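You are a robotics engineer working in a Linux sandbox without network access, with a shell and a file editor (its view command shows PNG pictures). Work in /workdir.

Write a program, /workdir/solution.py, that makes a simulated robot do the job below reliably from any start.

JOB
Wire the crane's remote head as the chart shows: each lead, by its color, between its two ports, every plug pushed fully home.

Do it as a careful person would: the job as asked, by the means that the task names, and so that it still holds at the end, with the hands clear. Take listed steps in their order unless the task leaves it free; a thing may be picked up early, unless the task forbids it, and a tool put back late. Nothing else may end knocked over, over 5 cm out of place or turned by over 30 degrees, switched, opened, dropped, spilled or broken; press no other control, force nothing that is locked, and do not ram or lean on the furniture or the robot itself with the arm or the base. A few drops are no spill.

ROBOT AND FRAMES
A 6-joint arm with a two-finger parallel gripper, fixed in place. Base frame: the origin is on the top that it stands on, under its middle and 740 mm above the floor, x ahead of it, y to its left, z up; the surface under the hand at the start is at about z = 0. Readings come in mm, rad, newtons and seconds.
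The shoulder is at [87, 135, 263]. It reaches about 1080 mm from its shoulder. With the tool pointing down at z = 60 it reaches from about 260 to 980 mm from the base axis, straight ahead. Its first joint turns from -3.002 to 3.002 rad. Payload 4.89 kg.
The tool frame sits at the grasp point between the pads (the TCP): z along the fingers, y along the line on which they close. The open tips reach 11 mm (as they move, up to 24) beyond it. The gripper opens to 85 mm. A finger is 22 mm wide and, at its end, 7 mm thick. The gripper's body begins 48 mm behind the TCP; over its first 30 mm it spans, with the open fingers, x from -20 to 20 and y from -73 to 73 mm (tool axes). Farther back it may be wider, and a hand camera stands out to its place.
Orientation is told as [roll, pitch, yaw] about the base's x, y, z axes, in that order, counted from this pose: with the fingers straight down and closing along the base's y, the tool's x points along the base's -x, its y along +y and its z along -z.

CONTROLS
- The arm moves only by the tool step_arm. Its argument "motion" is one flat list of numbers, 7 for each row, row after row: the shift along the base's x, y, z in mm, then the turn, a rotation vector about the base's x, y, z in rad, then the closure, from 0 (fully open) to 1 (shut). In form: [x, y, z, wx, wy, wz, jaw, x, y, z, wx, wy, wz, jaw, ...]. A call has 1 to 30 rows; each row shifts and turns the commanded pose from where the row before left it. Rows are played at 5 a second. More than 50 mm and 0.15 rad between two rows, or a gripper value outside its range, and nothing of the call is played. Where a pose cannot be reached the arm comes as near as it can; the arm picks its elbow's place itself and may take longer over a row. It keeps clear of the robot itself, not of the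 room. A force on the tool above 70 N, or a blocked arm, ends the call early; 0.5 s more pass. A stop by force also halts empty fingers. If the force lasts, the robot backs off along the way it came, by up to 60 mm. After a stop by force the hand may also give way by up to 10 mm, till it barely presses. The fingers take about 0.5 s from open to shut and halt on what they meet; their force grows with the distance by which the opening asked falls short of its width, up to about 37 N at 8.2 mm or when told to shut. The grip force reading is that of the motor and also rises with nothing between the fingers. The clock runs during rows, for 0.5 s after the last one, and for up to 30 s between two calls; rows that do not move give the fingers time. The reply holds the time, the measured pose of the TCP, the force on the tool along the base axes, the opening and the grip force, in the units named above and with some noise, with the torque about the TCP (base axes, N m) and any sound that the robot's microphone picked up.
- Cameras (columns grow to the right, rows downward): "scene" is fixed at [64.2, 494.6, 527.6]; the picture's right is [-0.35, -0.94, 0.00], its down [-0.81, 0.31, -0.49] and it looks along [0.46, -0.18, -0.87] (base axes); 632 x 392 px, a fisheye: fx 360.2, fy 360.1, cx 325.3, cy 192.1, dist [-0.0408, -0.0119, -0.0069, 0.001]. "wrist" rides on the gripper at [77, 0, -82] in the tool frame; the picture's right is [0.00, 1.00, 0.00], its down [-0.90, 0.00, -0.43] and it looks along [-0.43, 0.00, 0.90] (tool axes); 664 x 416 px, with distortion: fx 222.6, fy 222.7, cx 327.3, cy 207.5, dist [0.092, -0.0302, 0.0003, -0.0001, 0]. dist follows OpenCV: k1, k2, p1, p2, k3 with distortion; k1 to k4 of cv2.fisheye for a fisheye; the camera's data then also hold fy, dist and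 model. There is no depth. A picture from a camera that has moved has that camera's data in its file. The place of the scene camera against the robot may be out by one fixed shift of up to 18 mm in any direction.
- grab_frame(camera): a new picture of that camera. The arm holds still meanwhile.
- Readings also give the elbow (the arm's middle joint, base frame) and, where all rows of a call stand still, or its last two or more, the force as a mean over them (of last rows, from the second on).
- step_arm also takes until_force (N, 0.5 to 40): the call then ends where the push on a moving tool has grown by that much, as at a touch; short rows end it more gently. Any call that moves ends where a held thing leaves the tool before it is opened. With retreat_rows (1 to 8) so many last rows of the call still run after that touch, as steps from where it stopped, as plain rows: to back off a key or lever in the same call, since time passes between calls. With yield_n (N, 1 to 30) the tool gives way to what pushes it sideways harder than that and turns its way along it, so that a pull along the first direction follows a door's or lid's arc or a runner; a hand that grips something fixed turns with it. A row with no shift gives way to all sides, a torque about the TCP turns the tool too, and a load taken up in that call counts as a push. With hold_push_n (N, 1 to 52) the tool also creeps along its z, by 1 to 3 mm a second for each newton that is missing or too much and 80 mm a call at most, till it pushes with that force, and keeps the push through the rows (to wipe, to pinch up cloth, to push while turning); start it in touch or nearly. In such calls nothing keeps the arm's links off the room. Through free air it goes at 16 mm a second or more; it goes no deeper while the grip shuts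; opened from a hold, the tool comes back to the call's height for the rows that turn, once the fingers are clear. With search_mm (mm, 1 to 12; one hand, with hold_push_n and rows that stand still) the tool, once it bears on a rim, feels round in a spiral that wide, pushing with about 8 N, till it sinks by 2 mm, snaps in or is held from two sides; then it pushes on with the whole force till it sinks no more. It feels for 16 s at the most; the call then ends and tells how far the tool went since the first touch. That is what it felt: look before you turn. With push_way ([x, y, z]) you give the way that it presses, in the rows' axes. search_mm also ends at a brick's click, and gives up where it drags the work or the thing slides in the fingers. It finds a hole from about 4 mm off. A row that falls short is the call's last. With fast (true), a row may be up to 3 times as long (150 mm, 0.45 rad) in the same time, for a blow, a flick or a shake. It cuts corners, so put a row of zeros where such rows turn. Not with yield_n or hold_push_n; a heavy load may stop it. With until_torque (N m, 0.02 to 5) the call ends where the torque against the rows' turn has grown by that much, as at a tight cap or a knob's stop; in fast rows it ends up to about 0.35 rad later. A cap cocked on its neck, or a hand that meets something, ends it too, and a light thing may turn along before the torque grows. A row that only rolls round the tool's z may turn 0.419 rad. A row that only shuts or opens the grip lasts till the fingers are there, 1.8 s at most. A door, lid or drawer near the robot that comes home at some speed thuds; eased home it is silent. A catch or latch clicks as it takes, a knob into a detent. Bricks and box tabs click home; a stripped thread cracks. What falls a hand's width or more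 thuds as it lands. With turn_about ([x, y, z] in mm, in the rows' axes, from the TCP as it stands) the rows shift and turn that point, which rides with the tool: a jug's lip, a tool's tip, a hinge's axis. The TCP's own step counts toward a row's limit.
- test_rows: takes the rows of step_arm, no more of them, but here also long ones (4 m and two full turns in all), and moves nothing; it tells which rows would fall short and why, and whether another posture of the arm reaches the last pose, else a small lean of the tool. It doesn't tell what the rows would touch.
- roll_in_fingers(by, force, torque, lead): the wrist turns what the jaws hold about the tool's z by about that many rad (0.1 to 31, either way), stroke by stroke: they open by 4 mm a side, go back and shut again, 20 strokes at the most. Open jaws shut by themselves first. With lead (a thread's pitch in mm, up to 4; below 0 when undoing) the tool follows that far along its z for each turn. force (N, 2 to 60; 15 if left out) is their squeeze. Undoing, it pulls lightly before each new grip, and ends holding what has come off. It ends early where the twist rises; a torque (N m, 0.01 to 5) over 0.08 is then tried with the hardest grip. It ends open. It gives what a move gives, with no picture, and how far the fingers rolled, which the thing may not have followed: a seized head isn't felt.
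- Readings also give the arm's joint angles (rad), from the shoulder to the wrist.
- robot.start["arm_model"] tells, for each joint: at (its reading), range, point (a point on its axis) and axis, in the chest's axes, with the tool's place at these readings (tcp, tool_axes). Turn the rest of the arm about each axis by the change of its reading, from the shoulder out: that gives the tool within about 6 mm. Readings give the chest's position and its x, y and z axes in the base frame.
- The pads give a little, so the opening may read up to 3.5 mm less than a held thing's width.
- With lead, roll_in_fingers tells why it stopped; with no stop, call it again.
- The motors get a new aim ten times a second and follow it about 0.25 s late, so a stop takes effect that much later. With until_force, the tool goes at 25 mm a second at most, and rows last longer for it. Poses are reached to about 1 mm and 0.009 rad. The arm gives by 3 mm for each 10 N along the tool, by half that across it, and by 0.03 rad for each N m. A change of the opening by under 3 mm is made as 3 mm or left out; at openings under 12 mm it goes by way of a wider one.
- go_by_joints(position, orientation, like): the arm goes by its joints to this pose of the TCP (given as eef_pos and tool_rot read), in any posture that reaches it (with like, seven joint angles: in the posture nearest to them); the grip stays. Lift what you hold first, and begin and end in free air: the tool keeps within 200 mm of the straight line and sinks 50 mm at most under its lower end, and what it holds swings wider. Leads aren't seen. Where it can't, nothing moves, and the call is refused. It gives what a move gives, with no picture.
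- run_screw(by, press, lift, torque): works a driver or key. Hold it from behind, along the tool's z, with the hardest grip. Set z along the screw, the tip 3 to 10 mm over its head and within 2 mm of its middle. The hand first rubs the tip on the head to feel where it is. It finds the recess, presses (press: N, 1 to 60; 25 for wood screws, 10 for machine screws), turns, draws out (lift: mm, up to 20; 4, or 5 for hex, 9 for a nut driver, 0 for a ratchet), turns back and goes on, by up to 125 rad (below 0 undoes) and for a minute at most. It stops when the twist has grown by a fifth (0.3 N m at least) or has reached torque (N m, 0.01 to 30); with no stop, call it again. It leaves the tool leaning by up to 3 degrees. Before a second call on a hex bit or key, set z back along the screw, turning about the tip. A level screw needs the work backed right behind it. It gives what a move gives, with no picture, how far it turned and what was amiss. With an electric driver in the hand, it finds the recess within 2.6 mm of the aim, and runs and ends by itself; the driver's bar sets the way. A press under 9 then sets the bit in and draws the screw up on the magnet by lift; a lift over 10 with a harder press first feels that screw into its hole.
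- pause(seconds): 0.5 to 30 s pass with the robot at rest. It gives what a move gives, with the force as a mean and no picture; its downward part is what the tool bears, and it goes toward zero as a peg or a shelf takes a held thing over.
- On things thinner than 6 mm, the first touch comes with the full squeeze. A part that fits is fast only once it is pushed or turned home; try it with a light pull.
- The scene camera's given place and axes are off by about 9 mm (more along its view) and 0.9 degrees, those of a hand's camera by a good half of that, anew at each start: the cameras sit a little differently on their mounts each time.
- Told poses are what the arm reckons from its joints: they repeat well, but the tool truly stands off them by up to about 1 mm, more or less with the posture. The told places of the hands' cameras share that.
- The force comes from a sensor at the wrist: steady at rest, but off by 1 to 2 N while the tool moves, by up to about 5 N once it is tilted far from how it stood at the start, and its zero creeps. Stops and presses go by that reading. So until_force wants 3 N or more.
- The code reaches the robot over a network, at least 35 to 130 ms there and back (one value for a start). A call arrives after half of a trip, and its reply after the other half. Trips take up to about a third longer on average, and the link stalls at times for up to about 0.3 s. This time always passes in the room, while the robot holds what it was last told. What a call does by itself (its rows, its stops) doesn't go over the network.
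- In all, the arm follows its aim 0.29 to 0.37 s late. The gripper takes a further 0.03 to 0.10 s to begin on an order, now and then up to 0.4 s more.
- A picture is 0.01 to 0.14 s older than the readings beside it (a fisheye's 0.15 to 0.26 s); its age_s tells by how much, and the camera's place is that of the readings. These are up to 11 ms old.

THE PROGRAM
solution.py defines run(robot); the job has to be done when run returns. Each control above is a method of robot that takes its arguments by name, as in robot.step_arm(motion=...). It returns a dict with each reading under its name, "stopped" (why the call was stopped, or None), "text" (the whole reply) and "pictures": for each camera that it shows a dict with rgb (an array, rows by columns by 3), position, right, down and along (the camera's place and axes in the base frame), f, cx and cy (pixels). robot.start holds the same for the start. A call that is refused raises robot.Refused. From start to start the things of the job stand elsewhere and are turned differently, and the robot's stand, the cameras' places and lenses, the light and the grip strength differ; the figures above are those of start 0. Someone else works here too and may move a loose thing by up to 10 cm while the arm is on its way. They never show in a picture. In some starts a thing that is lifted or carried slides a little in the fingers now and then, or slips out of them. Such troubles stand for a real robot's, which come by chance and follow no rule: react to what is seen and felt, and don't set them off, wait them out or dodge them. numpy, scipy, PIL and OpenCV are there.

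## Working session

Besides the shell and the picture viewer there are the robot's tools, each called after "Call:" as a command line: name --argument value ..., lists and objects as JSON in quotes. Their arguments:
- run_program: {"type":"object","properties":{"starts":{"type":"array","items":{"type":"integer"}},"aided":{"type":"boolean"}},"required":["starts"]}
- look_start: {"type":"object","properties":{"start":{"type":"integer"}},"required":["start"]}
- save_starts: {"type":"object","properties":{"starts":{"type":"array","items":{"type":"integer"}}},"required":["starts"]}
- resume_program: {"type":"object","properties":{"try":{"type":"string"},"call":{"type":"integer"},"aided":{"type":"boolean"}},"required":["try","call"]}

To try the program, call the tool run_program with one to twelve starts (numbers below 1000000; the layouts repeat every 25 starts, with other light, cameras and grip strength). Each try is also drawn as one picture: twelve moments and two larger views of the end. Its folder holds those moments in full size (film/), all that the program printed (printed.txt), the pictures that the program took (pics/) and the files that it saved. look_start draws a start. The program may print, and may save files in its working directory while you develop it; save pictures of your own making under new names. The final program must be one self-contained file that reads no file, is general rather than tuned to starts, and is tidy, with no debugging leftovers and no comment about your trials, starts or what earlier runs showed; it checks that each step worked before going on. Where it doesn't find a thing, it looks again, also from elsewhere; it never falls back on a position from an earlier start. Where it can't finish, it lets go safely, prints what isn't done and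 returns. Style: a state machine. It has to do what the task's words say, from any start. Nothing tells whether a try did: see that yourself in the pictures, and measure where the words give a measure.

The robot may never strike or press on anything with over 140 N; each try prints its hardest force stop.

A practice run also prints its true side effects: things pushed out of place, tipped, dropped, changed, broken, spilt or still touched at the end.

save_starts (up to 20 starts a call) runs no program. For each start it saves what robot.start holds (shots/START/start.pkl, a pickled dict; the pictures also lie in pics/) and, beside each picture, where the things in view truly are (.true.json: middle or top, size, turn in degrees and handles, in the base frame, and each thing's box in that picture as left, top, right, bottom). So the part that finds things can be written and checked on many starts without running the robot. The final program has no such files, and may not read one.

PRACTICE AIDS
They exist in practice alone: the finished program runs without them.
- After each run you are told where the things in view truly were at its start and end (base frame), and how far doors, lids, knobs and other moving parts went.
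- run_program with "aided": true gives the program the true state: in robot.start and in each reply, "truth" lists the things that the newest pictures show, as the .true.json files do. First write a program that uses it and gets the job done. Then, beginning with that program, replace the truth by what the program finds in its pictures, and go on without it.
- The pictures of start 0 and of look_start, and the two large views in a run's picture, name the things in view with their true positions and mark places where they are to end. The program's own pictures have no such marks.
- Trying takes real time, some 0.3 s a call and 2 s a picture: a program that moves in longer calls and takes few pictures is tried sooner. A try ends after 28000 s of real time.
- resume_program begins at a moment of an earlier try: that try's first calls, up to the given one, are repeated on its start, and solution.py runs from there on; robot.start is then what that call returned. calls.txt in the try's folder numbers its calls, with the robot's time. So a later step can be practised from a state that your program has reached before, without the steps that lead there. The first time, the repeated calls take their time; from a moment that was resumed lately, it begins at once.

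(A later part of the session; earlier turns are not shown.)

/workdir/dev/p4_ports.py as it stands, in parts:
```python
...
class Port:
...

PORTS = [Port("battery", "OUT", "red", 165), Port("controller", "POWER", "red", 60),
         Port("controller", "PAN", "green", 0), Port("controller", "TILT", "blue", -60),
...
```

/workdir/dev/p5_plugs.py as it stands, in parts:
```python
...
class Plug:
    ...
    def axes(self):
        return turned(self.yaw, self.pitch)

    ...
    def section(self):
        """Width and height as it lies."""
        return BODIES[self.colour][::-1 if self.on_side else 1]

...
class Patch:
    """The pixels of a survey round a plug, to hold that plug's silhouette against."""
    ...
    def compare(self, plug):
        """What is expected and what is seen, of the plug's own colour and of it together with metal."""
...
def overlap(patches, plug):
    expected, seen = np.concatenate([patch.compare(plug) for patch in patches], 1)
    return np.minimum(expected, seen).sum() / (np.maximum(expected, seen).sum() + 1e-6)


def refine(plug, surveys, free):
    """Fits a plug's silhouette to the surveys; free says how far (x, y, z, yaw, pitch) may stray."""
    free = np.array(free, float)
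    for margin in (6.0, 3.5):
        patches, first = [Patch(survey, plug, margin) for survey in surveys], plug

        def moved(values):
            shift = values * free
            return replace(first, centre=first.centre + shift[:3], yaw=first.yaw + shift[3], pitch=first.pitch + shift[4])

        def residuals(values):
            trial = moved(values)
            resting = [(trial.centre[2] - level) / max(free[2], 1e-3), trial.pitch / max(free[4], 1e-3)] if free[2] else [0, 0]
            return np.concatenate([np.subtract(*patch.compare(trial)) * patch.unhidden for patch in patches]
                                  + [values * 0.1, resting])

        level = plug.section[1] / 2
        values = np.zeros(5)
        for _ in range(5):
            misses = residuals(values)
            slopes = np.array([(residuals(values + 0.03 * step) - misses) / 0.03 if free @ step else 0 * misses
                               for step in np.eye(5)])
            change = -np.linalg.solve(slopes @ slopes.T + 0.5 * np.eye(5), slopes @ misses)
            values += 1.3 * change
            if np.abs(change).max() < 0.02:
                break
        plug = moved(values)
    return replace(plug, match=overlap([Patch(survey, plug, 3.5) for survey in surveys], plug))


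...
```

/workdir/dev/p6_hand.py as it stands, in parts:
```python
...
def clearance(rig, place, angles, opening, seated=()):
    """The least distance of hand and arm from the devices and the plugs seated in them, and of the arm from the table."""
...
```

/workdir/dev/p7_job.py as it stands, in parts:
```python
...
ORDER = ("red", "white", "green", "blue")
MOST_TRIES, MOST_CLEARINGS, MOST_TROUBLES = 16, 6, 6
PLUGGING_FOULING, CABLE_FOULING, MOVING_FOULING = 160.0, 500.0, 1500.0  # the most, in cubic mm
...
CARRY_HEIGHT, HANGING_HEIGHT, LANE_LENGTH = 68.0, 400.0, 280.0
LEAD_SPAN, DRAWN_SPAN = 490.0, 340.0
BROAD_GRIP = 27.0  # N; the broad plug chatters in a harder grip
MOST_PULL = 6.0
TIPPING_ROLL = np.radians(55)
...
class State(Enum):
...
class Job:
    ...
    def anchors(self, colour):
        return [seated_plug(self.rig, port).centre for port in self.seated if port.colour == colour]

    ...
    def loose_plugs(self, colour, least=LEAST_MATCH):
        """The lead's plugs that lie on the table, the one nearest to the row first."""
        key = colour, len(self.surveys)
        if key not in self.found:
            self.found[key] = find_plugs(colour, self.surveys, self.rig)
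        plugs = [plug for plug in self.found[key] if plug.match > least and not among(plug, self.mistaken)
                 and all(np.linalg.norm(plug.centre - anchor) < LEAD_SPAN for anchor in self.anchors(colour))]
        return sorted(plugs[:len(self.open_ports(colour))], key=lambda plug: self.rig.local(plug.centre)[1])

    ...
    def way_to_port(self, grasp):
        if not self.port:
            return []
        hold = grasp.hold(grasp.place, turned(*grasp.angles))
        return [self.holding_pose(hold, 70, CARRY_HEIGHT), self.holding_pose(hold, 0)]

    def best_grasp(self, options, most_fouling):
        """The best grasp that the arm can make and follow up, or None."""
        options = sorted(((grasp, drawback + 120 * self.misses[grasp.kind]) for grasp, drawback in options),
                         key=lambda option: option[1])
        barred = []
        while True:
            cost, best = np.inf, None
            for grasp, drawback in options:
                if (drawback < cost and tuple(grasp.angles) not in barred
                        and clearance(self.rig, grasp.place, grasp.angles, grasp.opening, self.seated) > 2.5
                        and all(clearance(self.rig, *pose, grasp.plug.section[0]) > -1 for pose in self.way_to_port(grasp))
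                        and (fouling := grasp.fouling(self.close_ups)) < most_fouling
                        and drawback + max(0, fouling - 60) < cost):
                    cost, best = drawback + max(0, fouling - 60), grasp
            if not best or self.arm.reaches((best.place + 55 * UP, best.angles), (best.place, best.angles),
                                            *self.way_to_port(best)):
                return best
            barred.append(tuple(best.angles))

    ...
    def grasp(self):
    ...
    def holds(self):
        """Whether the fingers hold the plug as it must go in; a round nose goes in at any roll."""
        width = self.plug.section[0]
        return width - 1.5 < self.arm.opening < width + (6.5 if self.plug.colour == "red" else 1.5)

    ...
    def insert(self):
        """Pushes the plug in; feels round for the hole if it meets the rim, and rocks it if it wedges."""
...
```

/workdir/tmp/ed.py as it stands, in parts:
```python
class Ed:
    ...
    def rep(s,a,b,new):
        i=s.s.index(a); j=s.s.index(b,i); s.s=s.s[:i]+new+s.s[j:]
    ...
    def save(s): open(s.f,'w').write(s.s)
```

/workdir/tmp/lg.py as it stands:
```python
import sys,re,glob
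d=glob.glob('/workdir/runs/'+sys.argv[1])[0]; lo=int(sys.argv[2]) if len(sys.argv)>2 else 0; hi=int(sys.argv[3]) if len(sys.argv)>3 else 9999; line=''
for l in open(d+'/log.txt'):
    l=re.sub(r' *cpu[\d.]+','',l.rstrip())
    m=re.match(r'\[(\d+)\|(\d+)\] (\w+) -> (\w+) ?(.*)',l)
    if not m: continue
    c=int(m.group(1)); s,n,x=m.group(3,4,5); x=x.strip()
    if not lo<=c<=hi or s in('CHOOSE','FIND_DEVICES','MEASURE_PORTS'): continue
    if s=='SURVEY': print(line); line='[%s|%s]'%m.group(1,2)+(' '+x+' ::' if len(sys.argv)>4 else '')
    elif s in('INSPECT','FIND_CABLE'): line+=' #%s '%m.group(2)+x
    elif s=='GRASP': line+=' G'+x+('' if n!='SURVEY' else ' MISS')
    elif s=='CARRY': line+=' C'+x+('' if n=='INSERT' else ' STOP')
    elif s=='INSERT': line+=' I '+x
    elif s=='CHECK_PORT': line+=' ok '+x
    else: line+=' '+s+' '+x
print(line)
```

```bash
cd /workdir && cat tmp/pm.py tmp/top.py; cat dev/drive.py; diff <(cat old/dev043/p*.py) <(cat dev/p*.py)
```

```text
"""pm.py RUN idx-list [maps] : pictures (and maps) of a run"""
import sys
from dev.lib import *
ims=[]
for spec in sys.argv[2:]:
    r,idx=spec.split(':'); d=rundirs(r)[0]; o,an,m=pickle.load(open(d+'/cal.pkl','rb')); rig=Rig(o,an)
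    V=views(d,mount=m,idx=[int(i) for i in idx.split(',')])
    for v in V:
        ims.append(label(v.rgb,f'{r} {v.i} {v.tag}'))
        if sys.argv[1]=='m': S=Survey(v,rig); ims.append(showmaps(S.maps,S.table))
sc=0.75 if len(ims)>9 else 1
grid([cv2.resize(np.uint8(np.clip(i,0,255)),None,fx=sc,fy=sc,interpolation=cv2.INTER_AREA) for i in ims],4 if sc<1 else (2 if len(ims) in(2,4) else 3))
"""top.py RUN:i,j ... : top view mosaics from the survey pictures beginning at these indices"""
import sys; sys.path.insert(0,'/workdir')
from dev.lib import *
ims=[]
for spec in sys.argv[1:]:
    r,idx=spec.split(':'); d=rundirs(r)[0]; o,a,m=pickle.load(open(d+'/cal.pkl','rb')); rig=Rig(o,a)
    meta=pickle.load(open(d+'/meta.pkl','rb'))
    for i0 in map(int,idx.split(',')):
        if i0<0: i0=len(meta)+i0
        ii=[i0]
        while ii[-1]+1<len(meta) and meta[ii[-1]+1]['tag'] in('SURVEY','CHOOSE','CHECK_ALL') and len(ii)<7: ii.append(ii[-1]+1)
        V=[v for v in views(d,idx=ii,mount=m) if v.place[2]>190]; c=1.8
        u,v=np.meshgrid(np.arange(-620,300,c),np.arange(480,-10,-c)); g=rig.point(u,v,4)
        W=[sample(x.clear(),x.project(g))/np.linalg.norm(g-x.place,axis=-1)**2 for x in V]; I=np.array([sample(x.rgb,x.project(g)) for x in V])
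        im=np.take_along_axis(I,np.argmax(W,0)[None,...,None],0)[0].copy()
        im=np.uint8(255*(im/255.)**1.4)
        for p in PORTS: cv2.circle(im,(int((p.u+620)/c),int(480/c)),4,{'red':(255,0,0),'green':(0,255,0),'blue':(0,0,255),'white':(255,255,255)}[p.colour],-1)
        ims.append(label(im,'%s %d'%(r,i0)))
grid(ims,min(3,len(ims)))
"""dev driver: runs the Job with logging against the truth"""
from dev.lib import *
import dev.lib as L, time, traceback
D=np.radians
def fmt(x,n=1): return '('+','.join(('%.'+str(n)+'f')%v for v in np.atleast_1d(x))+')'
class DevJob(Job):
    def __init__(s,r):
        super().__init__(r); s.r=r; r.mount=s.arm.mount; s.out=open('log.txt','w'); s.brief=[]; s.hist=[]; s.notes=[]
    def log(s,*a): print(*a,file=s.out,flush=True)
    def near(s,col,pt):
        T=trueplugs(s.r.truth,col)
        return min(T,key=lambda q:np.linalg.norm(q.centre-pt)) if T else None
    def desc(s,p):
        t='%s%s%s h%.0f'%(p.colour[0].upper(),'c' if isinstance(p,Stretch) else '',fmt(s.rig.local(p.centre),0),np.degrees(wrap(p.yaw-s.rig.inward)))
        if isinstance(p,Stretch): return t
        t+=' m%.2f'%p.match+(' p%.0f'%np.degrees(p.pitch) if p.pitch else '')
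        q=s.near(p.colour,p.centre)
        if q:
            e=(p.centre-q.centre)@q.axes; dy=np.degrees(wrap(p.yaw-q.yaw))
            if np.abs(e).max()>2 or abs(dy)>4 or abs(np.degrees(q.pitch-p.pitch))>3: t+=' ERR%s dy%.0f tp%.0f'%(fmt(e,0),dy,np.degrees(q.pitch))
        return t
    def is_seated(s,port,survey):
        e=seated_plug(s.rig,port); f=refine(e,[survey],(3,3,0,.05,0)); ok=super().is_seated(port,survey)
        q=s.near(port.colour,e.centre)
        if not ok or f.match<.65: s.notes.append('seated?%s %s m%.2f%s true%s'%(port.u,ok,f.match,fmt(s.rig.local(f.centre)-s.rig.local(e.centre),0),q and fmt(s.rig.local(q.centre)-s.rig.local(e.centre),0)))
        return ok
    def is_hooked(s,*a):
        o=super().is_hooked(*a)
        if o: s.brief.append('hook')
        return o
    def best_grasp(s,*o):
        g=super().best_grasp(*o)
        if g: s.notes.append('{%sL%.0f%s b%.0f%s op%.0f%s f%.0f c%.0f}'%('F' if not g.kind[1] else '',np.degrees(g.lean),' r%.0f'%np.degrees(g.roll) if g.roll else '',g.back,' hi' if g.lift>2 else '',g.opening,' sw%.0f'%np.degrees(s.swing()) if s.port else '',g.fouling(s.close_ups),clearance(s.rig,g.place,g.angles,g.opening,s.seated)))
        else: s.notes.append('{none of %d}'%len(list(o[0])))
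        return g
    def clear_spot(s,a):
        o=super().clear_spot(a); s.notes.append('to'+fmt(s.rig.local(o)[:2],0)+(' TIP' if a[2] else '')); return o
    def travel(s,place,an,**k):
        c=s.r.calls; o=super().travel(place,an,**k)
        if not o and c==s.r.calls: s.brief.append('REFUSE')
        return o
    def drawn_out(s,a):
        o=super().drawn_out(a); s.notes.append('out'+fmt(s.rig.local(o)[:2],0)); return o
    def way_overhead(s,end,*a):
        o=super().way_overhead(end,*a); s.notes.append('lane%s>%s'%(fmt(s.rig.local(o[1][0])[:2],0),fmt(s.rig.local(end)[:2],0))); return o
    def feels_home(s,port):
        o=super().feels_home(port)
        if not o or s.r.tag not in('PRESS_HOME',): s.brief.append('feel%d:%d'%(port.u,o))
        return o
    def push_home(s,rest):
        a=s.arm; P=a.play; T=[]
        def play(rows,**k):
            o=P(rows,**k); F=(a.force-rest)@turned(s.rig.angle); T.append('%.1f:%.0f%s%s'%(s.gap(),F[1],'(%.0f,%.0f)'%(F[0],F[2]) if max(abs(F[0]),abs(F[2]))>4 else '','S' if 'snap' in a.reading['text'] else '')); return o
        a.play=play; o=super().push_home(rest); a.play=P; s.notes.append(' '.join(T[-1:] if s.snapped else T[-4:]))
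        return o
    def press(s,rows,force,**k):
        o=super().press(rows,force,**k); s.notes.append('%s%.1f%s'%('srch' if 'search_mm' in k else 'r',s.gap(),'S'*s.snapped))
        b='srch' if 'search_mm' in k else 'rock'
        if s.brief[-1:]!=[b]: s.brief.append(b)
        return o
    def carry(s):
        o=super().carry()
        if o.name=='INSERT' and s.r.truth is not None:
            s.arm.look(); q=s.near(s.port.colour,s.arm.place)
            if q:
                e=(q.centre-s.held_centre())@turned(s.rig.inward); dy=np.degrees(wrap(q.yaw-s.rig.inward))
                s.notes.append('%s p%.0f'%(fmt(e),np.degrees(q.pitch))+(' y%.0f'%dy if abs(dy)>2 else ''))
        return o
    def step(s,state):
        s.r.tag=state.name; c0=s.r.calls; n0=len(s.r.meta); t0=time.process_time(); s.notes=[]
        nxt=super().step(state); n=state.name; x=''
        if n=='MEASURE_PORTS':
            x='%s %.2f %s'%(fmt(s.rig.origin),np.degrees(s.rig.angle),fmt(s.arm.mount*[1,1,1,1e3,1e3,1e3])); pickle.dump((s.rig.origin,s.rig.angle,s.arm.mount),open('cal.pkl','wb'))
        if n=='SURVEY': x=' '.join(c[0].upper()+fmt(s.rig.local(p.centre)[:2],0) for c in s.unfinished() for p in s.loose_plugs(c)) if nxt.name=='CHOOSE' else ''
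        if n in('INSPECT','FIND_CABLE'): x=s.desc(s.plug)+' >%s%s'%(int(s.port.u) if s.port else 'aside',' HIGH' if s.overhead else '')
        if n=='GRASP': x='w%.1f'%s.arm.opening
        s.log('[%d|%d] %s -> %s'%(c0,n0,n,nxt.name),x,*s.notes,'cpu%.1f'%(time.process_time()-t0))
        s.hist.append(dict(call=s.r.calls,next=nxt.name,seated=[PORTS.index(p) for p in s.seated])); pickle.dump(s.hist,open('hist.pkl','wb'))
        c=s.plug.colour[0] if s.plug else ''
        tag={('INSPECT','CHOOSE'):'?',('FIND_CABLE','GRASP'):'tug',('FIND_CABLE','SURVEY'):'notug',('GRASP','SURVEY'):'miss',('GRASP','PUT_DOWN'):'bad' if s.port else 'mv',('GRASP','TIP'):'tip',('CARRY','PUT_DOWN'):'slid',('CARRY','PUT_BACK'):'snag' if s.snagged else 'lost',('INSERT','PUT_DOWN'):'noins',('CHECK_ALL','SURVEY'):'POPPED',('RECOVER','SURVEY'):'RECOVER',('MEASURE_PORTS','FIND_DEVICES'):'recal',('FIND_DEVICES','FIND_DEVICES'):'refind'}.get((n,nxt.name))
        if tag: s.brief.append(c+':'+tag)
        if n=='PARK': s.brief.append(c+':park'+('' if nxt.name=='SURVEY' else '!'))
        if n=='CHECK_PORT': s.brief.append(c.upper()+'^'*bool(s.overhead)+('' if s.port in s.seated else '!'))
        return nxt
def drive(robot,resume=None,state='FIND_DEVICES',maxsteps=200,cls=DevJob):
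    r=Rec(robot); job=cls(r); state=State[state]; t0=time.time()
    if resume:
        d,call=resume; o,an,m=pickle.load(open('/workdir/runs/'+d+'/cal.pkl','rb')); job.arm.mount[:]=m; job.rig=Rig(o,an); pickle.dump((o,an,m),open('cal.pkl','wb')); r.calls=call
        if os.path.exists('/workdir/runs/'+d+'/hist.pkl'):
            h=[h for h in pickle.load(open('/workdir/runs/'+d+'/hist.pkl','rb')) if h['call']<=call]
            if h: job.seated={PORTS[i] for i in h[-1]['seated']}
    try:
        for _ in range(maxsteps):
            if state is State.END: break
            state=job.step(state)
    except Exception: traceback.print_exc(file=sys.stdout)
    mv=open('moves.txt').read()
    print(' '.join(job.brief),'|',len(job.seated),{w:mv.count(w) for w in ('blocked','pop','thud','left the') if w in mv})
    return job
215c215,218
<         """Goes straight to a pose; False if the move was cut short."""
---
>         """Goes straight to a pose; False if the move was cut short.
> 
>         A long turn that heeds the force is made in parts, since the sensor's zero shifts with it.
>         """
218,219c221,223
<         for done in range(0, len(poses), 28):
<             if not self.play(self.rows_through(poses[done:done + 28], 0.149) + [np.zeros(6)], **options):
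---
>         count = 6 if "until_force" in options and np.abs(angles - self.angles).sum() > 0.8 else 28
>         for done in range(0, len(poses), count):
>             if not self.play(self.rows_through(poses[done:done + count], 0.149) + [np.zeros(6)], **options):
489a494
>         self.ground = cv2.split(surroundings(view.rgb, self.table > 0.9))
498c503
<         pale = self.paleness(green, blue, vivid)
---
>         pale = np.maximum(self.paleness(green, blue, vivid), 0.2 * self.outshines(blue))
518c523
<         table_red, table_green, table_blue = cv2.split(surroundings(self.view.rgb, self.table > 0.9))
---
>         table_red, table_green, table_blue = self.ground
531a537,541
>     def outshines(self, blue):
>         """1 where a pixel is pure white and the table round it, though it may glare, is not."""
>         headroom = np.maximum(254 - self.ground[2], 1)
>         return ramp((blue - self.ground[2]) / headroom, 0.7, 0.95) * ramp(headroom, 8, 16)
> 
698,699c708,709
<         arcs, across = point + 1.5 * np.cumsum(ways, 1), np.cross(UP, ways)
<         fits = sum(sample(own, survey.view.project(arcs + side * across)) for side in (-1.5, 0, 1.5)).sum(1)
---
>         arcs, aside = point + 1.5 * np.cumsum(ways, 1), np.cross(UP, ways)
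>         fits = sum(sample(own, survey.view.project(arcs + side * aside)) for side in (-1.5, 0, 1.5)).sum(1)
702c712
<         pixels = survey.view.project(point + np.outer([-7, 7, -1, 0, 1], across[best, 1]))
---
>         pixels = survey.view.project(point + np.outer([-7, 7, -1, 0, 1], aside[best, 1]))
747,748c757,758
<     across = np.cross(left, axes[:, 2])
<     middle = last - 100 * across / np.linalg.norm(across)
---
>     link = np.cross(left, axes[:, 2])
>     middle = last - 100 * link / np.linalg.norm(link)
828c838
<     """How a plug sits between the fingers."""
---
>     """How a plug sits between the fingers, and the hand's angles at which it is level and points as it lay."""
830,831c840,842
<     yaw: float  # of the hand as it took the plug
<     lean: float  # of the hand, at which the plug is level
---
>     yaw: float
>     lean: float
>     roll: float
871,875c882,885
<         """The hold that results from closing the fingers at this pose; the pads centre and square the plug."""
<         on_edge = np.dot(self.plug.section, np.abs([np.sin(self.roll), np.cos(self.roll)])) / 2
<         centre = np.r_[self.plug.centre[:2], max(self.plug.centre[2], on_edge)]
<         along = self.plug.axes[:, 0] @ axes
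<         return Hold((centre - place) @ axes * [1, 0, 1], self.yaw, -np.arctan(along[2] / along[0]))
---
>         """The hold that results from closing the fingers at this pose; the pads centre the plug but don't roll it."""
>         level = turned(self.plug.yaw) @ self.plug.axes.T @ turned(*self.angles)
>         yaw, dip, roll = Rotation.from_matrix(level).as_euler("ZYX")
>         return Hold((self.plug.centre - place) @ axes * [1, 0, 1], self.yaw + wrap(yaw - self.yaw), -dip, roll)
884a895,900
> def across(yaw, lean, roll):
>     """The angles of a hand, leaning and rolled by so many degrees, whose fingers close square to yaw."""
>     lean, roll = np.radians([lean, roll])
>     return yaw - np.arctan(np.sin(lean) * np.tan(roll)), lean, roll
> 
> 
892c908
<             grasp = Grasp(plug, yaw, *np.radians([lean, roll]), 4 - abs(lean) / 9 + back, lift, plug.section[0] + play)
---
>             grasp = Grasp(plug, *across(yaw, lean, roll), 4 - abs(lean) / 9 + back, lift, plug.section[0] + play)
901,902c917,918
<         grasp = Grasp(plug, Arm.yaw_near(plug.yaw + half, plug.centre), *np.radians([lean, roll]), back, lift,
<                       plug.section[0] + play)
---
>         yaw = Arm.yaw_near(plug.yaw + half, plug.centre)
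>         grasp = Grasp(plug, *across(yaw, lean, roll), back, lift, plug.section[0] + play)
930c946
< MOST_FOULING = 250.0
---
> PLUGGING_FOULING, CABLE_FOULING, MOVING_FOULING = 160.0, 500.0, 1500.0  # the most, in cubic mm
954a971
>     PUT_BACK = auto()
1277c1294
<         self.chosen = self.best_grasp(self.grasps(), MOST_FOULING if self.port else 6 * MOST_FOULING)
---
>         self.chosen = self.best_grasp(self.grasps(), PLUGGING_FOULING if self.port else MOVING_FOULING)
1292c1309
<         self.chosen = self.best_grasp(cable_grasps(stretches, plug.centre), 2 * MOST_FOULING)
---
>         self.chosen = self.best_grasp(cable_grasps(stretches, plug.centre), CABLE_FOULING)
1388c1405
<     def laying_angles(self, yaw, roll=0.0):
---
>     def laying_angles(self, yaw, roll):
1411c1428
<             angles = self.laying_angles(yaw)
---
>             angles = self.laying_angles(yaw, self.held.roll)
1414a1432,1437
>     def put_back(self):
>         """Lays a plug where it was taken from, as its lead has slack for that."""
>         if self.arm.opening > 3:
>             self.lay(self.plug.centre, (self.held.yaw, self.held.lean, self.held.roll), 40)
>         return self.let_go()
> 
1479c1502
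<         angles = (self.arm.yaw_near(yaw + self.held.yaw - self.plug.yaw, spot), self.held.lean, 0.0)
---
>         angles = (self.arm.yaw_near(yaw + self.held.yaw - self.plug.yaw, spot), self.held.lean, self.held.roll)
1503c1526
<             return State.PUT_DOWN
---
>             return State.PUT_BACK
1512,1513c1535
<         yaw = hold.yaw + self.swing()
<         angles = (yaw + wrap(2 * (self.rig.inward - yaw)) / 2, hold.lean, 0.0)
---
>         angles = (hold.yaw + self.swing(), hold.lean, hold.roll)
1529c1551,1553
<         return State.INSERT if self.draw_along(way) and self.holds() else State.PUT_DOWN
---
>         if not self.draw_along(way):
>             return State.PUT_BACK
>         return State.INSERT if self.holds() else State.PUT_DOWN
```

```bash
cd /workdir && cat tmp/st.py; python tmp/st.py '04[0-3]*' | grep -v "^('all'"; python tmp/st.py '03*' | grep -v "^('all'"
```

```text
import sys,re,glob,subprocess
from collections import defaultdict,Counter
R=defaultdict(Counter); E=defaultdict(list)
for d in sorted(sum([glob.glob('/workdir/runs/'+p) for p in sys.argv[1:]],[])):
    t=subprocess.run(['python','/workdir/tmp/lg.py',d.split('/')[-1]],capture_output=True,text=True).stdout
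    for l in t.split('\n'):
        m=re.search(r'#\d+ ([RGBW])\([^#]*>-?\d+ (?:HIGH )?\{(F?L-?\d+)( r-?\d+)? b(-?\d+)( hi)? [^#]*$',l)
        if not m or 'TIP' in l or 'MISS' in l: continue
        out='bad' if ' C' not in l else 'stop' if 'STOP' in l else 'noins' if 'PUT_DOWN' in l else 'rock' if re.search(r' r-?\d+\.\d',l) else 'srch' if 'srch' in l else 'ok'
        roll=abs(int(m.group(3)[2:])) if m.group(3) else 0
        R[m.group(1),roll][out]+=1
        if not roll: R['all',m.group(2),m.group(5) or ''][out]+=1
        e=re.search(r'\((-?\d+\.\d),(-?\d+\.\d),(-?\d+\.\d)\) p',l)
        if e and roll: E[m.group(1),m.group(2),m.group(3)].append('%s,%s %s'%(e.group(2),e.group(3),out))
for k in sorted(R,key=str): print(k,dict(R[k]))
for k in sorted(E): print(k,E[k])
('B', 0) {'ok': 57, 'rock': 4, 'noins': 1, 'stop': 1}
('B', 13) {'rock': 1}
('B', 19) {'rock': 1}
('B', 7) {'srch': 2, 'ok': 1}
('G', 0) {'noins': 1, 'ok': 55, 'rock': 3, 'stop': 1}
('G', 13) {'ok': 1, 'rock': 1, 'srch': 1, 'stop': 1}
('G', 7) {'stop': 1, 'ok': 3, 'srch': 3}
('R', 0) {'ok': 54, 'rock': 3}
('R', 13) {'ok': 2}
('R', 19) {'ok': 2}
('R', 7) {'noins': 2, 'ok': 6}
('W', 0) {'ok': 59, 'noins': 3, 'bad': 1, 'srch': 3, 'stop': 1}
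('W', 13) {'srch': 1, 'noins': 4}
('W', 7) {'noins': 3, 'stop': 1, 'srch': 2}
('B', 'FL-33', ' r19') ['3.0,-2.0 rock']
('B', 'L0', ' r13') ['-0.3,-1.7 rock']
('B', 'L20', ' r-7') ['1.3,-1.3 srch']
('G', 'FL-33', ' r13') ['-0.0,-1.2 ok']
('G', 'FL-33', ' r7') ['-0.0,-0.8 ok']
('G', 'FL0', ' r-13') ['-0.1,-1.5 rock']
('G', 'FL0', ' r-7') ['0.1,-0.4 srch', '-0.6,-0.4 srch', '-0.3,-0.2 srch']
('R', 'FL-18', ' r-7') ['-0.4,-1.0 ok', '-0.4,-0.7 ok', '-0.9,-0.4 ok', '-0.7,-0.6 ok']
('R', 'FL-18', ' r7') ['-0.1,-1.2 noins']
('R', 'FL-33', ' r-13') ['-0.7,-0.5 ok']
('R', 'FL0', ' r-19') ['-0.9,-1.4 ok']
('R', 'FL0', ' r-7') ['-0.7,-0.6 ok']
('W', 'L0', ' r-13') ['0.6,-1.8 srch', '0.6,-1.7 noins']
('W', 'L0', ' r-7') ['-0.0,-0.8 noins']
('W', 'L20', ' r-13') ['1.4,-2.3 noins', '2.2,-2.1 noins', '0.6,-1.2 noins']
('W', 'L20', ' r-7') ['1.0,-0.8 noins']
('B', 0) {'ok': 68, 'noins': 1, 'rock': 1, 'bad': 1}
('B', 13) {'srch': 1, 'rock': 3}
('B', 19) {'bad': 1}
('B', 7) {'rock': 1, 'srch': 1, 'stop': 1}
('G', 0) {'ok': 67, 'stop': 1}
('G', 13) {'rock': 2}
('G', 7) {'ok': 1, 'srch': 3, 'rock': 1}
('R', 0) {'ok': 57, 'srch': 1, 'noins': 1, 'bad': 1}
('R', 13) {'ok': 6}
('R', 19) {'ok': 3}
('R', 7) {'ok': 5, 'noins': 1, 'srch': 1, 'rock': 1}
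('W', 0) {'ok': 68, 'stop': 2, 'rock': 6, 'noins': 3, 'bad': 2}
('W', 13) {'noins': 6, 'srch': 1, 'bad': 1}
('W', 7) {'ok': 4, 'rock': 1, 'noins': 3, 'srch': 1}
('B', 'FL-33', ' r-7') ['-0.6,-0.6 rock']
('B', 'FL-33', ' r13') ['1.1,-1.1 srch']
('B', 'L0', ' r-13') ['0.6,-1.3 rock']
('B', 'L0', ' r-7') ['0.3,-0.4 srch']
('B', 'L20', ' r-13') ['1.3,-1.5 rock', '1.3,-1.7 rock']
('G', 'FL-33', ' r13') ['1.1,-1.5 rock', '0.0,-2.4 rock']
('G', 'FL-33', ' r7') ['-0.9,0.0 ok']
('G', 'FL0', ' r-7') ['0.2,-0.9 srch', '0.3,0.7 rock', '0.0,0.0 srch', '-0.2,-0.9 srch']
('R', 'FL-18', ' r-13') ['-1.4,-1.5 ok', '-1.9,-1.0 ok']
('R', 'FL-18', ' r-7') ['-1.0,-0.2 ok']
('R', 'FL-18', ' r7') ['-0.1,-0.9 rock']
('R', 'FL-33', ' r-13') ['-0.7,-0.4 ok', '-0.5,-0.6 ok', '0.0,-0.2 ok']
('R', 'FL-33', ' r-7') ['0.1,0.4 ok', '-1.5,-0.5 ok']
('R', 'FL0', ' r-13') ['0.4,1.0 ok']
('R', 'FL0', ' r-19') ['-1.0,-1.0 ok', '-1.5,-1.6 ok', '-0.8,-2.1 ok']
('R', 'FL0', ' r-7') ['0.2,-0.9 ok', '-0.9,24.9 noins', '0.4,0.1 srch', '-0.3,0.1 ok']
('W', 'FL-18', ' r13') ['1.6,-2.2 noins', '0.5,-2.7 noins']
('W', 'FL-33', ' r-13') ['-1.8,-2.0 noins']
('W', 'FL-33', ' r-7') ['-1.7,-1.4 noins']
('W', 'FL-33', ' r13') ['3.1,-2.0 noins']
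('W', 'FL-33', ' r7') ['0.2,-0.3 ok']
('W', 'L0', ' r-7') ['-0.1,-1.3 ok', '0.4,-1.1 ok', '1.1,-0.9 noins', '0.0,-0.7 noins']
('W', 'L0', ' r13') ['-0.9,-2.4 noins', '-0.3,-1.8 srch']
('W', 'L0', ' r7') ['0.1,-1.1 srch']
('W', 'L20', ' r-13') ['1.4,-2.2 noins']
('W', 'L20', ' r-7') ['0.7,-1.1 rock', '0.5,0.2 ok']
```

```bash
cd /workdir && python tmp/lg.py 044_start213 100 165 v | cut -c1-220; python tmp/pm.py m 044_start213:117,118,119,133,134,135
```

```text
 I 0.6:10S ok 
[115|35] W(-137,185) W(-128,239) G(-21,218) G(-41,266) B(-227,96) B(-221,136) :: #39 W(-129,237,7) h94 m0.92 >-275 HIGH {L0 b4 op36 sw-94 f0 c75} Gw20.8 Clane(-135,333)>(-275,90) (0.3,0.5,0.4) p1 I -0.8:10S ok 
[160|45] G(-21,218) G(-41,266) B(-224,98) B(-129,195) ::
```

View /workdir/tmp/g.png

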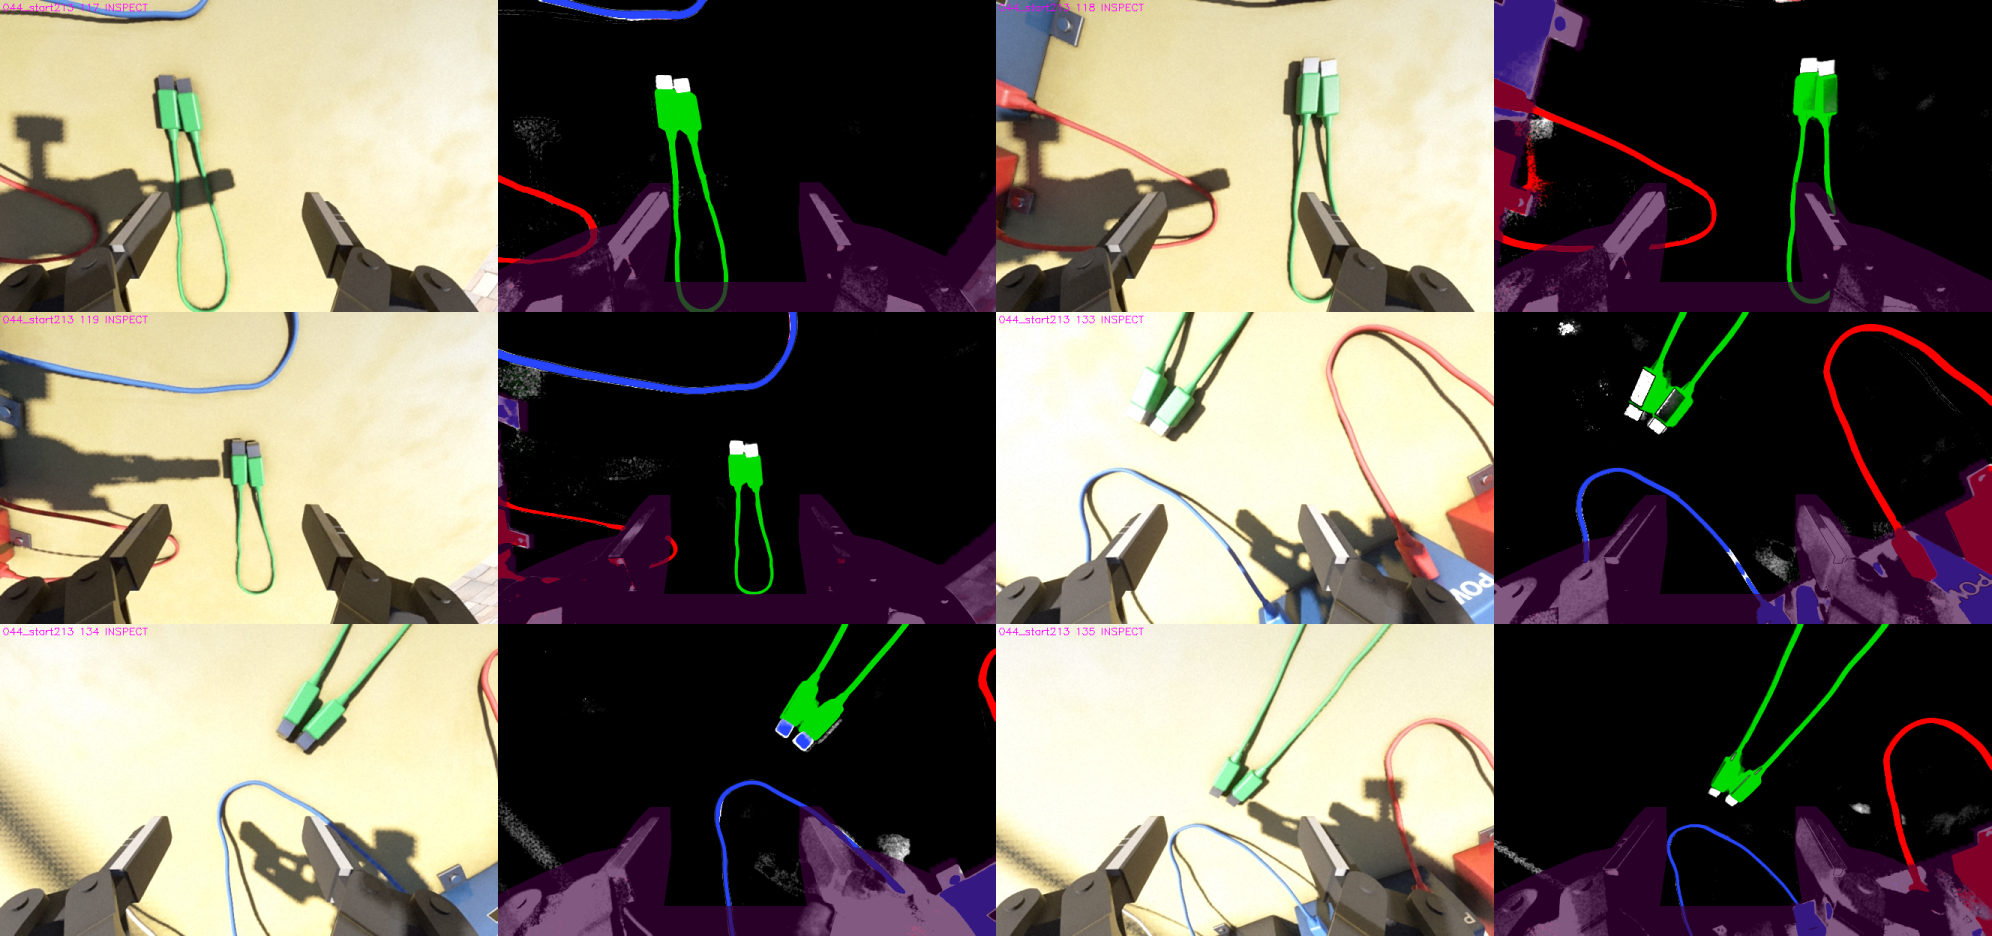

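```bash
cd /workdir && cp -r dev old/dev044 && cat tmp/ed.py tmp/build.sh tmp/sol_drive.py && cat > tmp/e1.py <<'EOF'
import sys; sys.path.insert(0,'/workdir')
from tmp.ed import Ed
e=Ed('dev/p7_job.py')
e.rep('''LEAD_SPAN, DRAWN_SPAN = 490.0, 340.0
''','''LEAD_SPAN, DRAWN_SPAN = 490.0, 340.0
SEATED_BLUR = 50.0  # seen from above, a seated plug passes for a loose one up to this far from it
''')
e.rep('''                 and all(np.linalg.norm(plug.centre - anchor) < LEAD_SPAN for anchor in self.anchors(colour))]''',
'''                 and all(SEATED_BLUR < np.linalg.norm(plug.centre - anchor) < LEAD_SPAN
                         for anchor in self.anchors(colour))]''')
e.rep('''        return State.INSERT if self.holds() else State.PUT_DOWN
''','''        return State.INSERT if self.holds() and not self.needs_regrasp() else State.PUT_DOWN

    def needs_regrasp(self):
        """A keyed plug that was taken aslant would wedge, so it is laid before its port and taken anew."""
        colour = self.plug.colour
        return colour != "red" and self.chosen.roll != 0 and self.tries["laid", colour] < MOST_REGRASPS
''')
e.rep('MOST_TRIES, MOST_CLEARINGS, MOST_TROUBLES = 16, 6, 6','MOST_TRIES, MOST_CLEARINGS, MOST_REGRASPS, MOST_TROUBLES = 16, 6, 3, 6')
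e.save()
EOF
python tmp/e1.py; sh tmp/build.sh
```

```text
class Ed:
    def __init__(s,f): s.f=f; s.s=open(f).read()
    def rep(s,a,b,new):
        i=s.s.index(a); j=s.s.index(b,i); s.s=s.s[:i]+new+s.s[j:]
    def sub(s,a,b):
        assert s.s.count(a)==1,(s.s.count(a),a); s.s=s.s.replace(a,b)
    def save(s): open(s.f,'w').write(s.s)
cd /workdir && cat dev/p[0-9]*.py > solution.py && python -c "import ast;ast.parse(open('solution.py').read())" && wc -l solution.py && awk 'length>122{print FILENAME": "FNR": "length}' solution.py
import sys; sys.path.insert(0,"/workdir")
from dev.drive import *
def run(robot):
    drive(robot,maxsteps=220)
1675 solution.py
solution.py: 616: 127
solution.py: 648: 135
solution.py: 1274: 123
solution.py: 1394: 124Traceback (most recent call last):
  File "/workdir/tmp/e1.py", line 4, in <module>
    e.rep('''LEAD_SPAN, DRAWN_SPAN = 490.0, 340.0
    ~~~~~^^^^^^^^^^^^^^^^^^^^^^^^^^^^^^^^^^^^^^^^
    ''','''LEAD_SPAN, DRAWN_SPAN = 490.0, 340.0
    ^^^^^^^^^^^^^^^^^^^^^^^^^^^^^^^^^^^^^^^^^^^
    SEATED_BLUR = 50.0  # seen from above, a seated plug passes for a loose one up to this far from it
    ^^^^^^^^^^^^^^^^^^^^^^^^^^^^^^^^^^^^^^^^^^^^^^^^^^^^^^^^^^^^^^^^^^^^^^^^^^^^^^^^^^^^^^^^^^^^^^^^^^
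    ''')
    ^^^^
TypeError: Ed.rep() missing 1 required positional argument: 'new'
```

```bash
cd /workdir && sed -i 's/e\.rep(/e.sub(/' tmp/e1.py && python tmp/e1.py; sed -i 's/length>122/length>120/' tmp/build.sh; sh tmp/build.sh; awk 'length>120{print FNR": "$0}' solution.py
```

```text
1682 solution.py
solution.py: 612: 122
solution.py: 616: 127
solution.py: 648: 135
solution.py: 785: 122
solution.py: 1276: 123
solution.py: 1396: 124
612:             return replace(first, centre=first.centre + shift[:3], yaw=first.yaw + shift[3], pitch=first.pitch + shift[4])
616:             resting = [(trial.centre[2] - level) / max(free[2], 1e-3), trial.pitch / max(free[4], 1e-3)] if free[2] else [0, 0]
648:     yaw = max(np.arange(12) * np.pi / 12, key=lambda yaw: sum(overlap(patches, replace(guess, yaw=yaw + half)) for half in (0, np.pi)))
785:     """The least distance of hand and arm from the devices and the plugs seated in them, and of the arm from the table."""
1276:                         and all(clearance(self.rig, *pose, grasp.plug.section[0]) > -1 for pose in self.way_to_port(grasp))
1396:                     + abs(np.linalg.norm(spot - start) - 90 * by_cable) - 0.4 * (spot - start) @ axes[:, 0] * (not by_cable)
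```

```bash
cd /workdir && cat > tmp/e1.py <<'EOF'
import sys; sys.path.insert(0,'/workdir')
from tmp.ed import Ed
e=Ed('dev/p5_plugs.py')
e.rep('''def refine(plug, surveys, free):''','''        values = np.zeros(5)''','''def refine(plug, surveys, free):
    """Fits a plug's silhouette to the surveys; free says how far (x, y, z, yaw, pitch) may stray."""
    free, level = np.array(free, float), plug.section[1] / 2
    for margin in (6.0, 3.5):
        patches, first = [Patch(survey, plug, margin) for survey in surveys], plug

        def moved(values):
            *shift, turn, tilt = values * free
            return replace(first, centre=first.centre + shift, yaw=first.yaw + turn, pitch=first.pitch + tilt)

        def residuals(values):
            trial = moved(values)
            resting = [(trial.centre[2] - level) / free[2], trial.pitch / free[4]] if free[2] else [0, 0]
            return np.concatenate([np.subtract(*patch.compare(trial)) * patch.unhidden for patch in patches]
                                  + [values * 0.1, resting])

''')
e.sub('''    yaw = max(np.arange(12) * np.pi / 12, key=lambda yaw: sum(overlap(patches, replace(guess, yaw=yaw + half)) for half in (0, np.pi)))
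''','''    yaw = max(np.arange(12) * np.pi / 12,
              key=lambda yaw: sum(overlap(patches, replace(guess, yaw=yaw + half)) for half in (0, np.pi)))
''')
e.save()
e=Ed('dev/p6_hand.py')
e.sub('''"""The least distance of hand and arm from the devices and the plugs seated in them, and of the arm from the table."""''',
'''"""The least distance of hand and arm from the devices and the seated plugs, and of the arm from the table."""''')
e.save()
e=Ed('dev/p4_ports.py')
e.sub('''PORTS = [Port(''','''# The chart: the colour of the lead that each port takes.
PORTS = [Port(''')
e.save()
e=Ed('dev/p7_job.py')
e.sub('''    def best_grasp(self, options, most_fouling):''','''    def has_room(self, grasp):
        """Whether hand and arm keep clear of the devices, at the plug and at its port."""
        return (clearance(self.rig, grasp.place, grasp.angles, grasp.opening, self.seated) > 2.5
                and all(clearance(self.rig, *pose, grasp.plug.section[0]) > -1 for pose in self.way_to_port(grasp)))

    def best_grasp(self, options, most_fouling):''')
e.rep('''                if (drawback < cost and tuple(grasp.angles) not in barred''','''                        and (fouling :=''','''                if (drawback < cost and tuple(grasp.angles) not in barred and self.has_room(grasp)
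''')
e.sub('''                    + abs(np.linalg.norm(spot - start) - 90 * by_cable) - 0.4 * (spot - start) @ axes[:, 0] * (not by_cable)
''','''                    + abs(np.linalg.norm(spot - start) - 90 * by_cable)
                    - 0.4 * (spot - start) @ axes[:, 0] * (not by_cable)
''')
e.save()
EOF
python tmp/e1.py; sh tmp/build.sh; cat > tmp/unused.py <<'EOF'
import ast,re,collections
src=open('/workdir/solution.py').read(); t=ast.parse(src)
uses=collections.Counter()
for n in ast.walk(t):
    if isinstance(n,ast.Name) and isinstance(n.ctx,ast.Load): uses[n.id]+=1
    if isinstance(n,ast.Attribute) and isinstance(n.ctx,ast.Load): uses[n.attr]+=1
states={m.lower() for m in re.findall(r'^    ([A-Z_]+) = auto',src,re.M)}
for n in ast.walk(t):
    names=[]
    if isinstance(n,(ast.FunctionDef,ast.ClassDef)): names=[n.name]
    if isinstance(n,(ast.Import,ast.ImportFrom)): names=[(a.asname or a.name) for a in n.names]
    if isinstance(n,ast.Name) and isinstance(n.ctx,ast.Store): names=[n.id]
    if isinstance(n,ast.Attribute) and isinstance(n.ctx,ast.Store): names=[n.attr]
    for m in names:
        if not uses[m] and m not in states and m not in('_','run') and not m.startswith('__'): print('unused',m,n.lineno)
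for f in ast.walk(t):
    if isinstance(f,ast.FunctionDef):
        loads={n.id for n in ast.walk(f) if isinstance(n,ast.Name) and isinstance(n.ctx,ast.Load)}
        stores={n.id for n in ast.walk(f) if isinstance(n,ast.Name) and isinstance(n.ctx,ast.Store)}|{a.arg for a in f.args.args}
        for m in stores-loads-{'_','self'}: print('local',f.name,m)
EOF
python tmp/unused.py; cp tmp/sol_drive.py solution.py
```

```text
1687 solution.py
```

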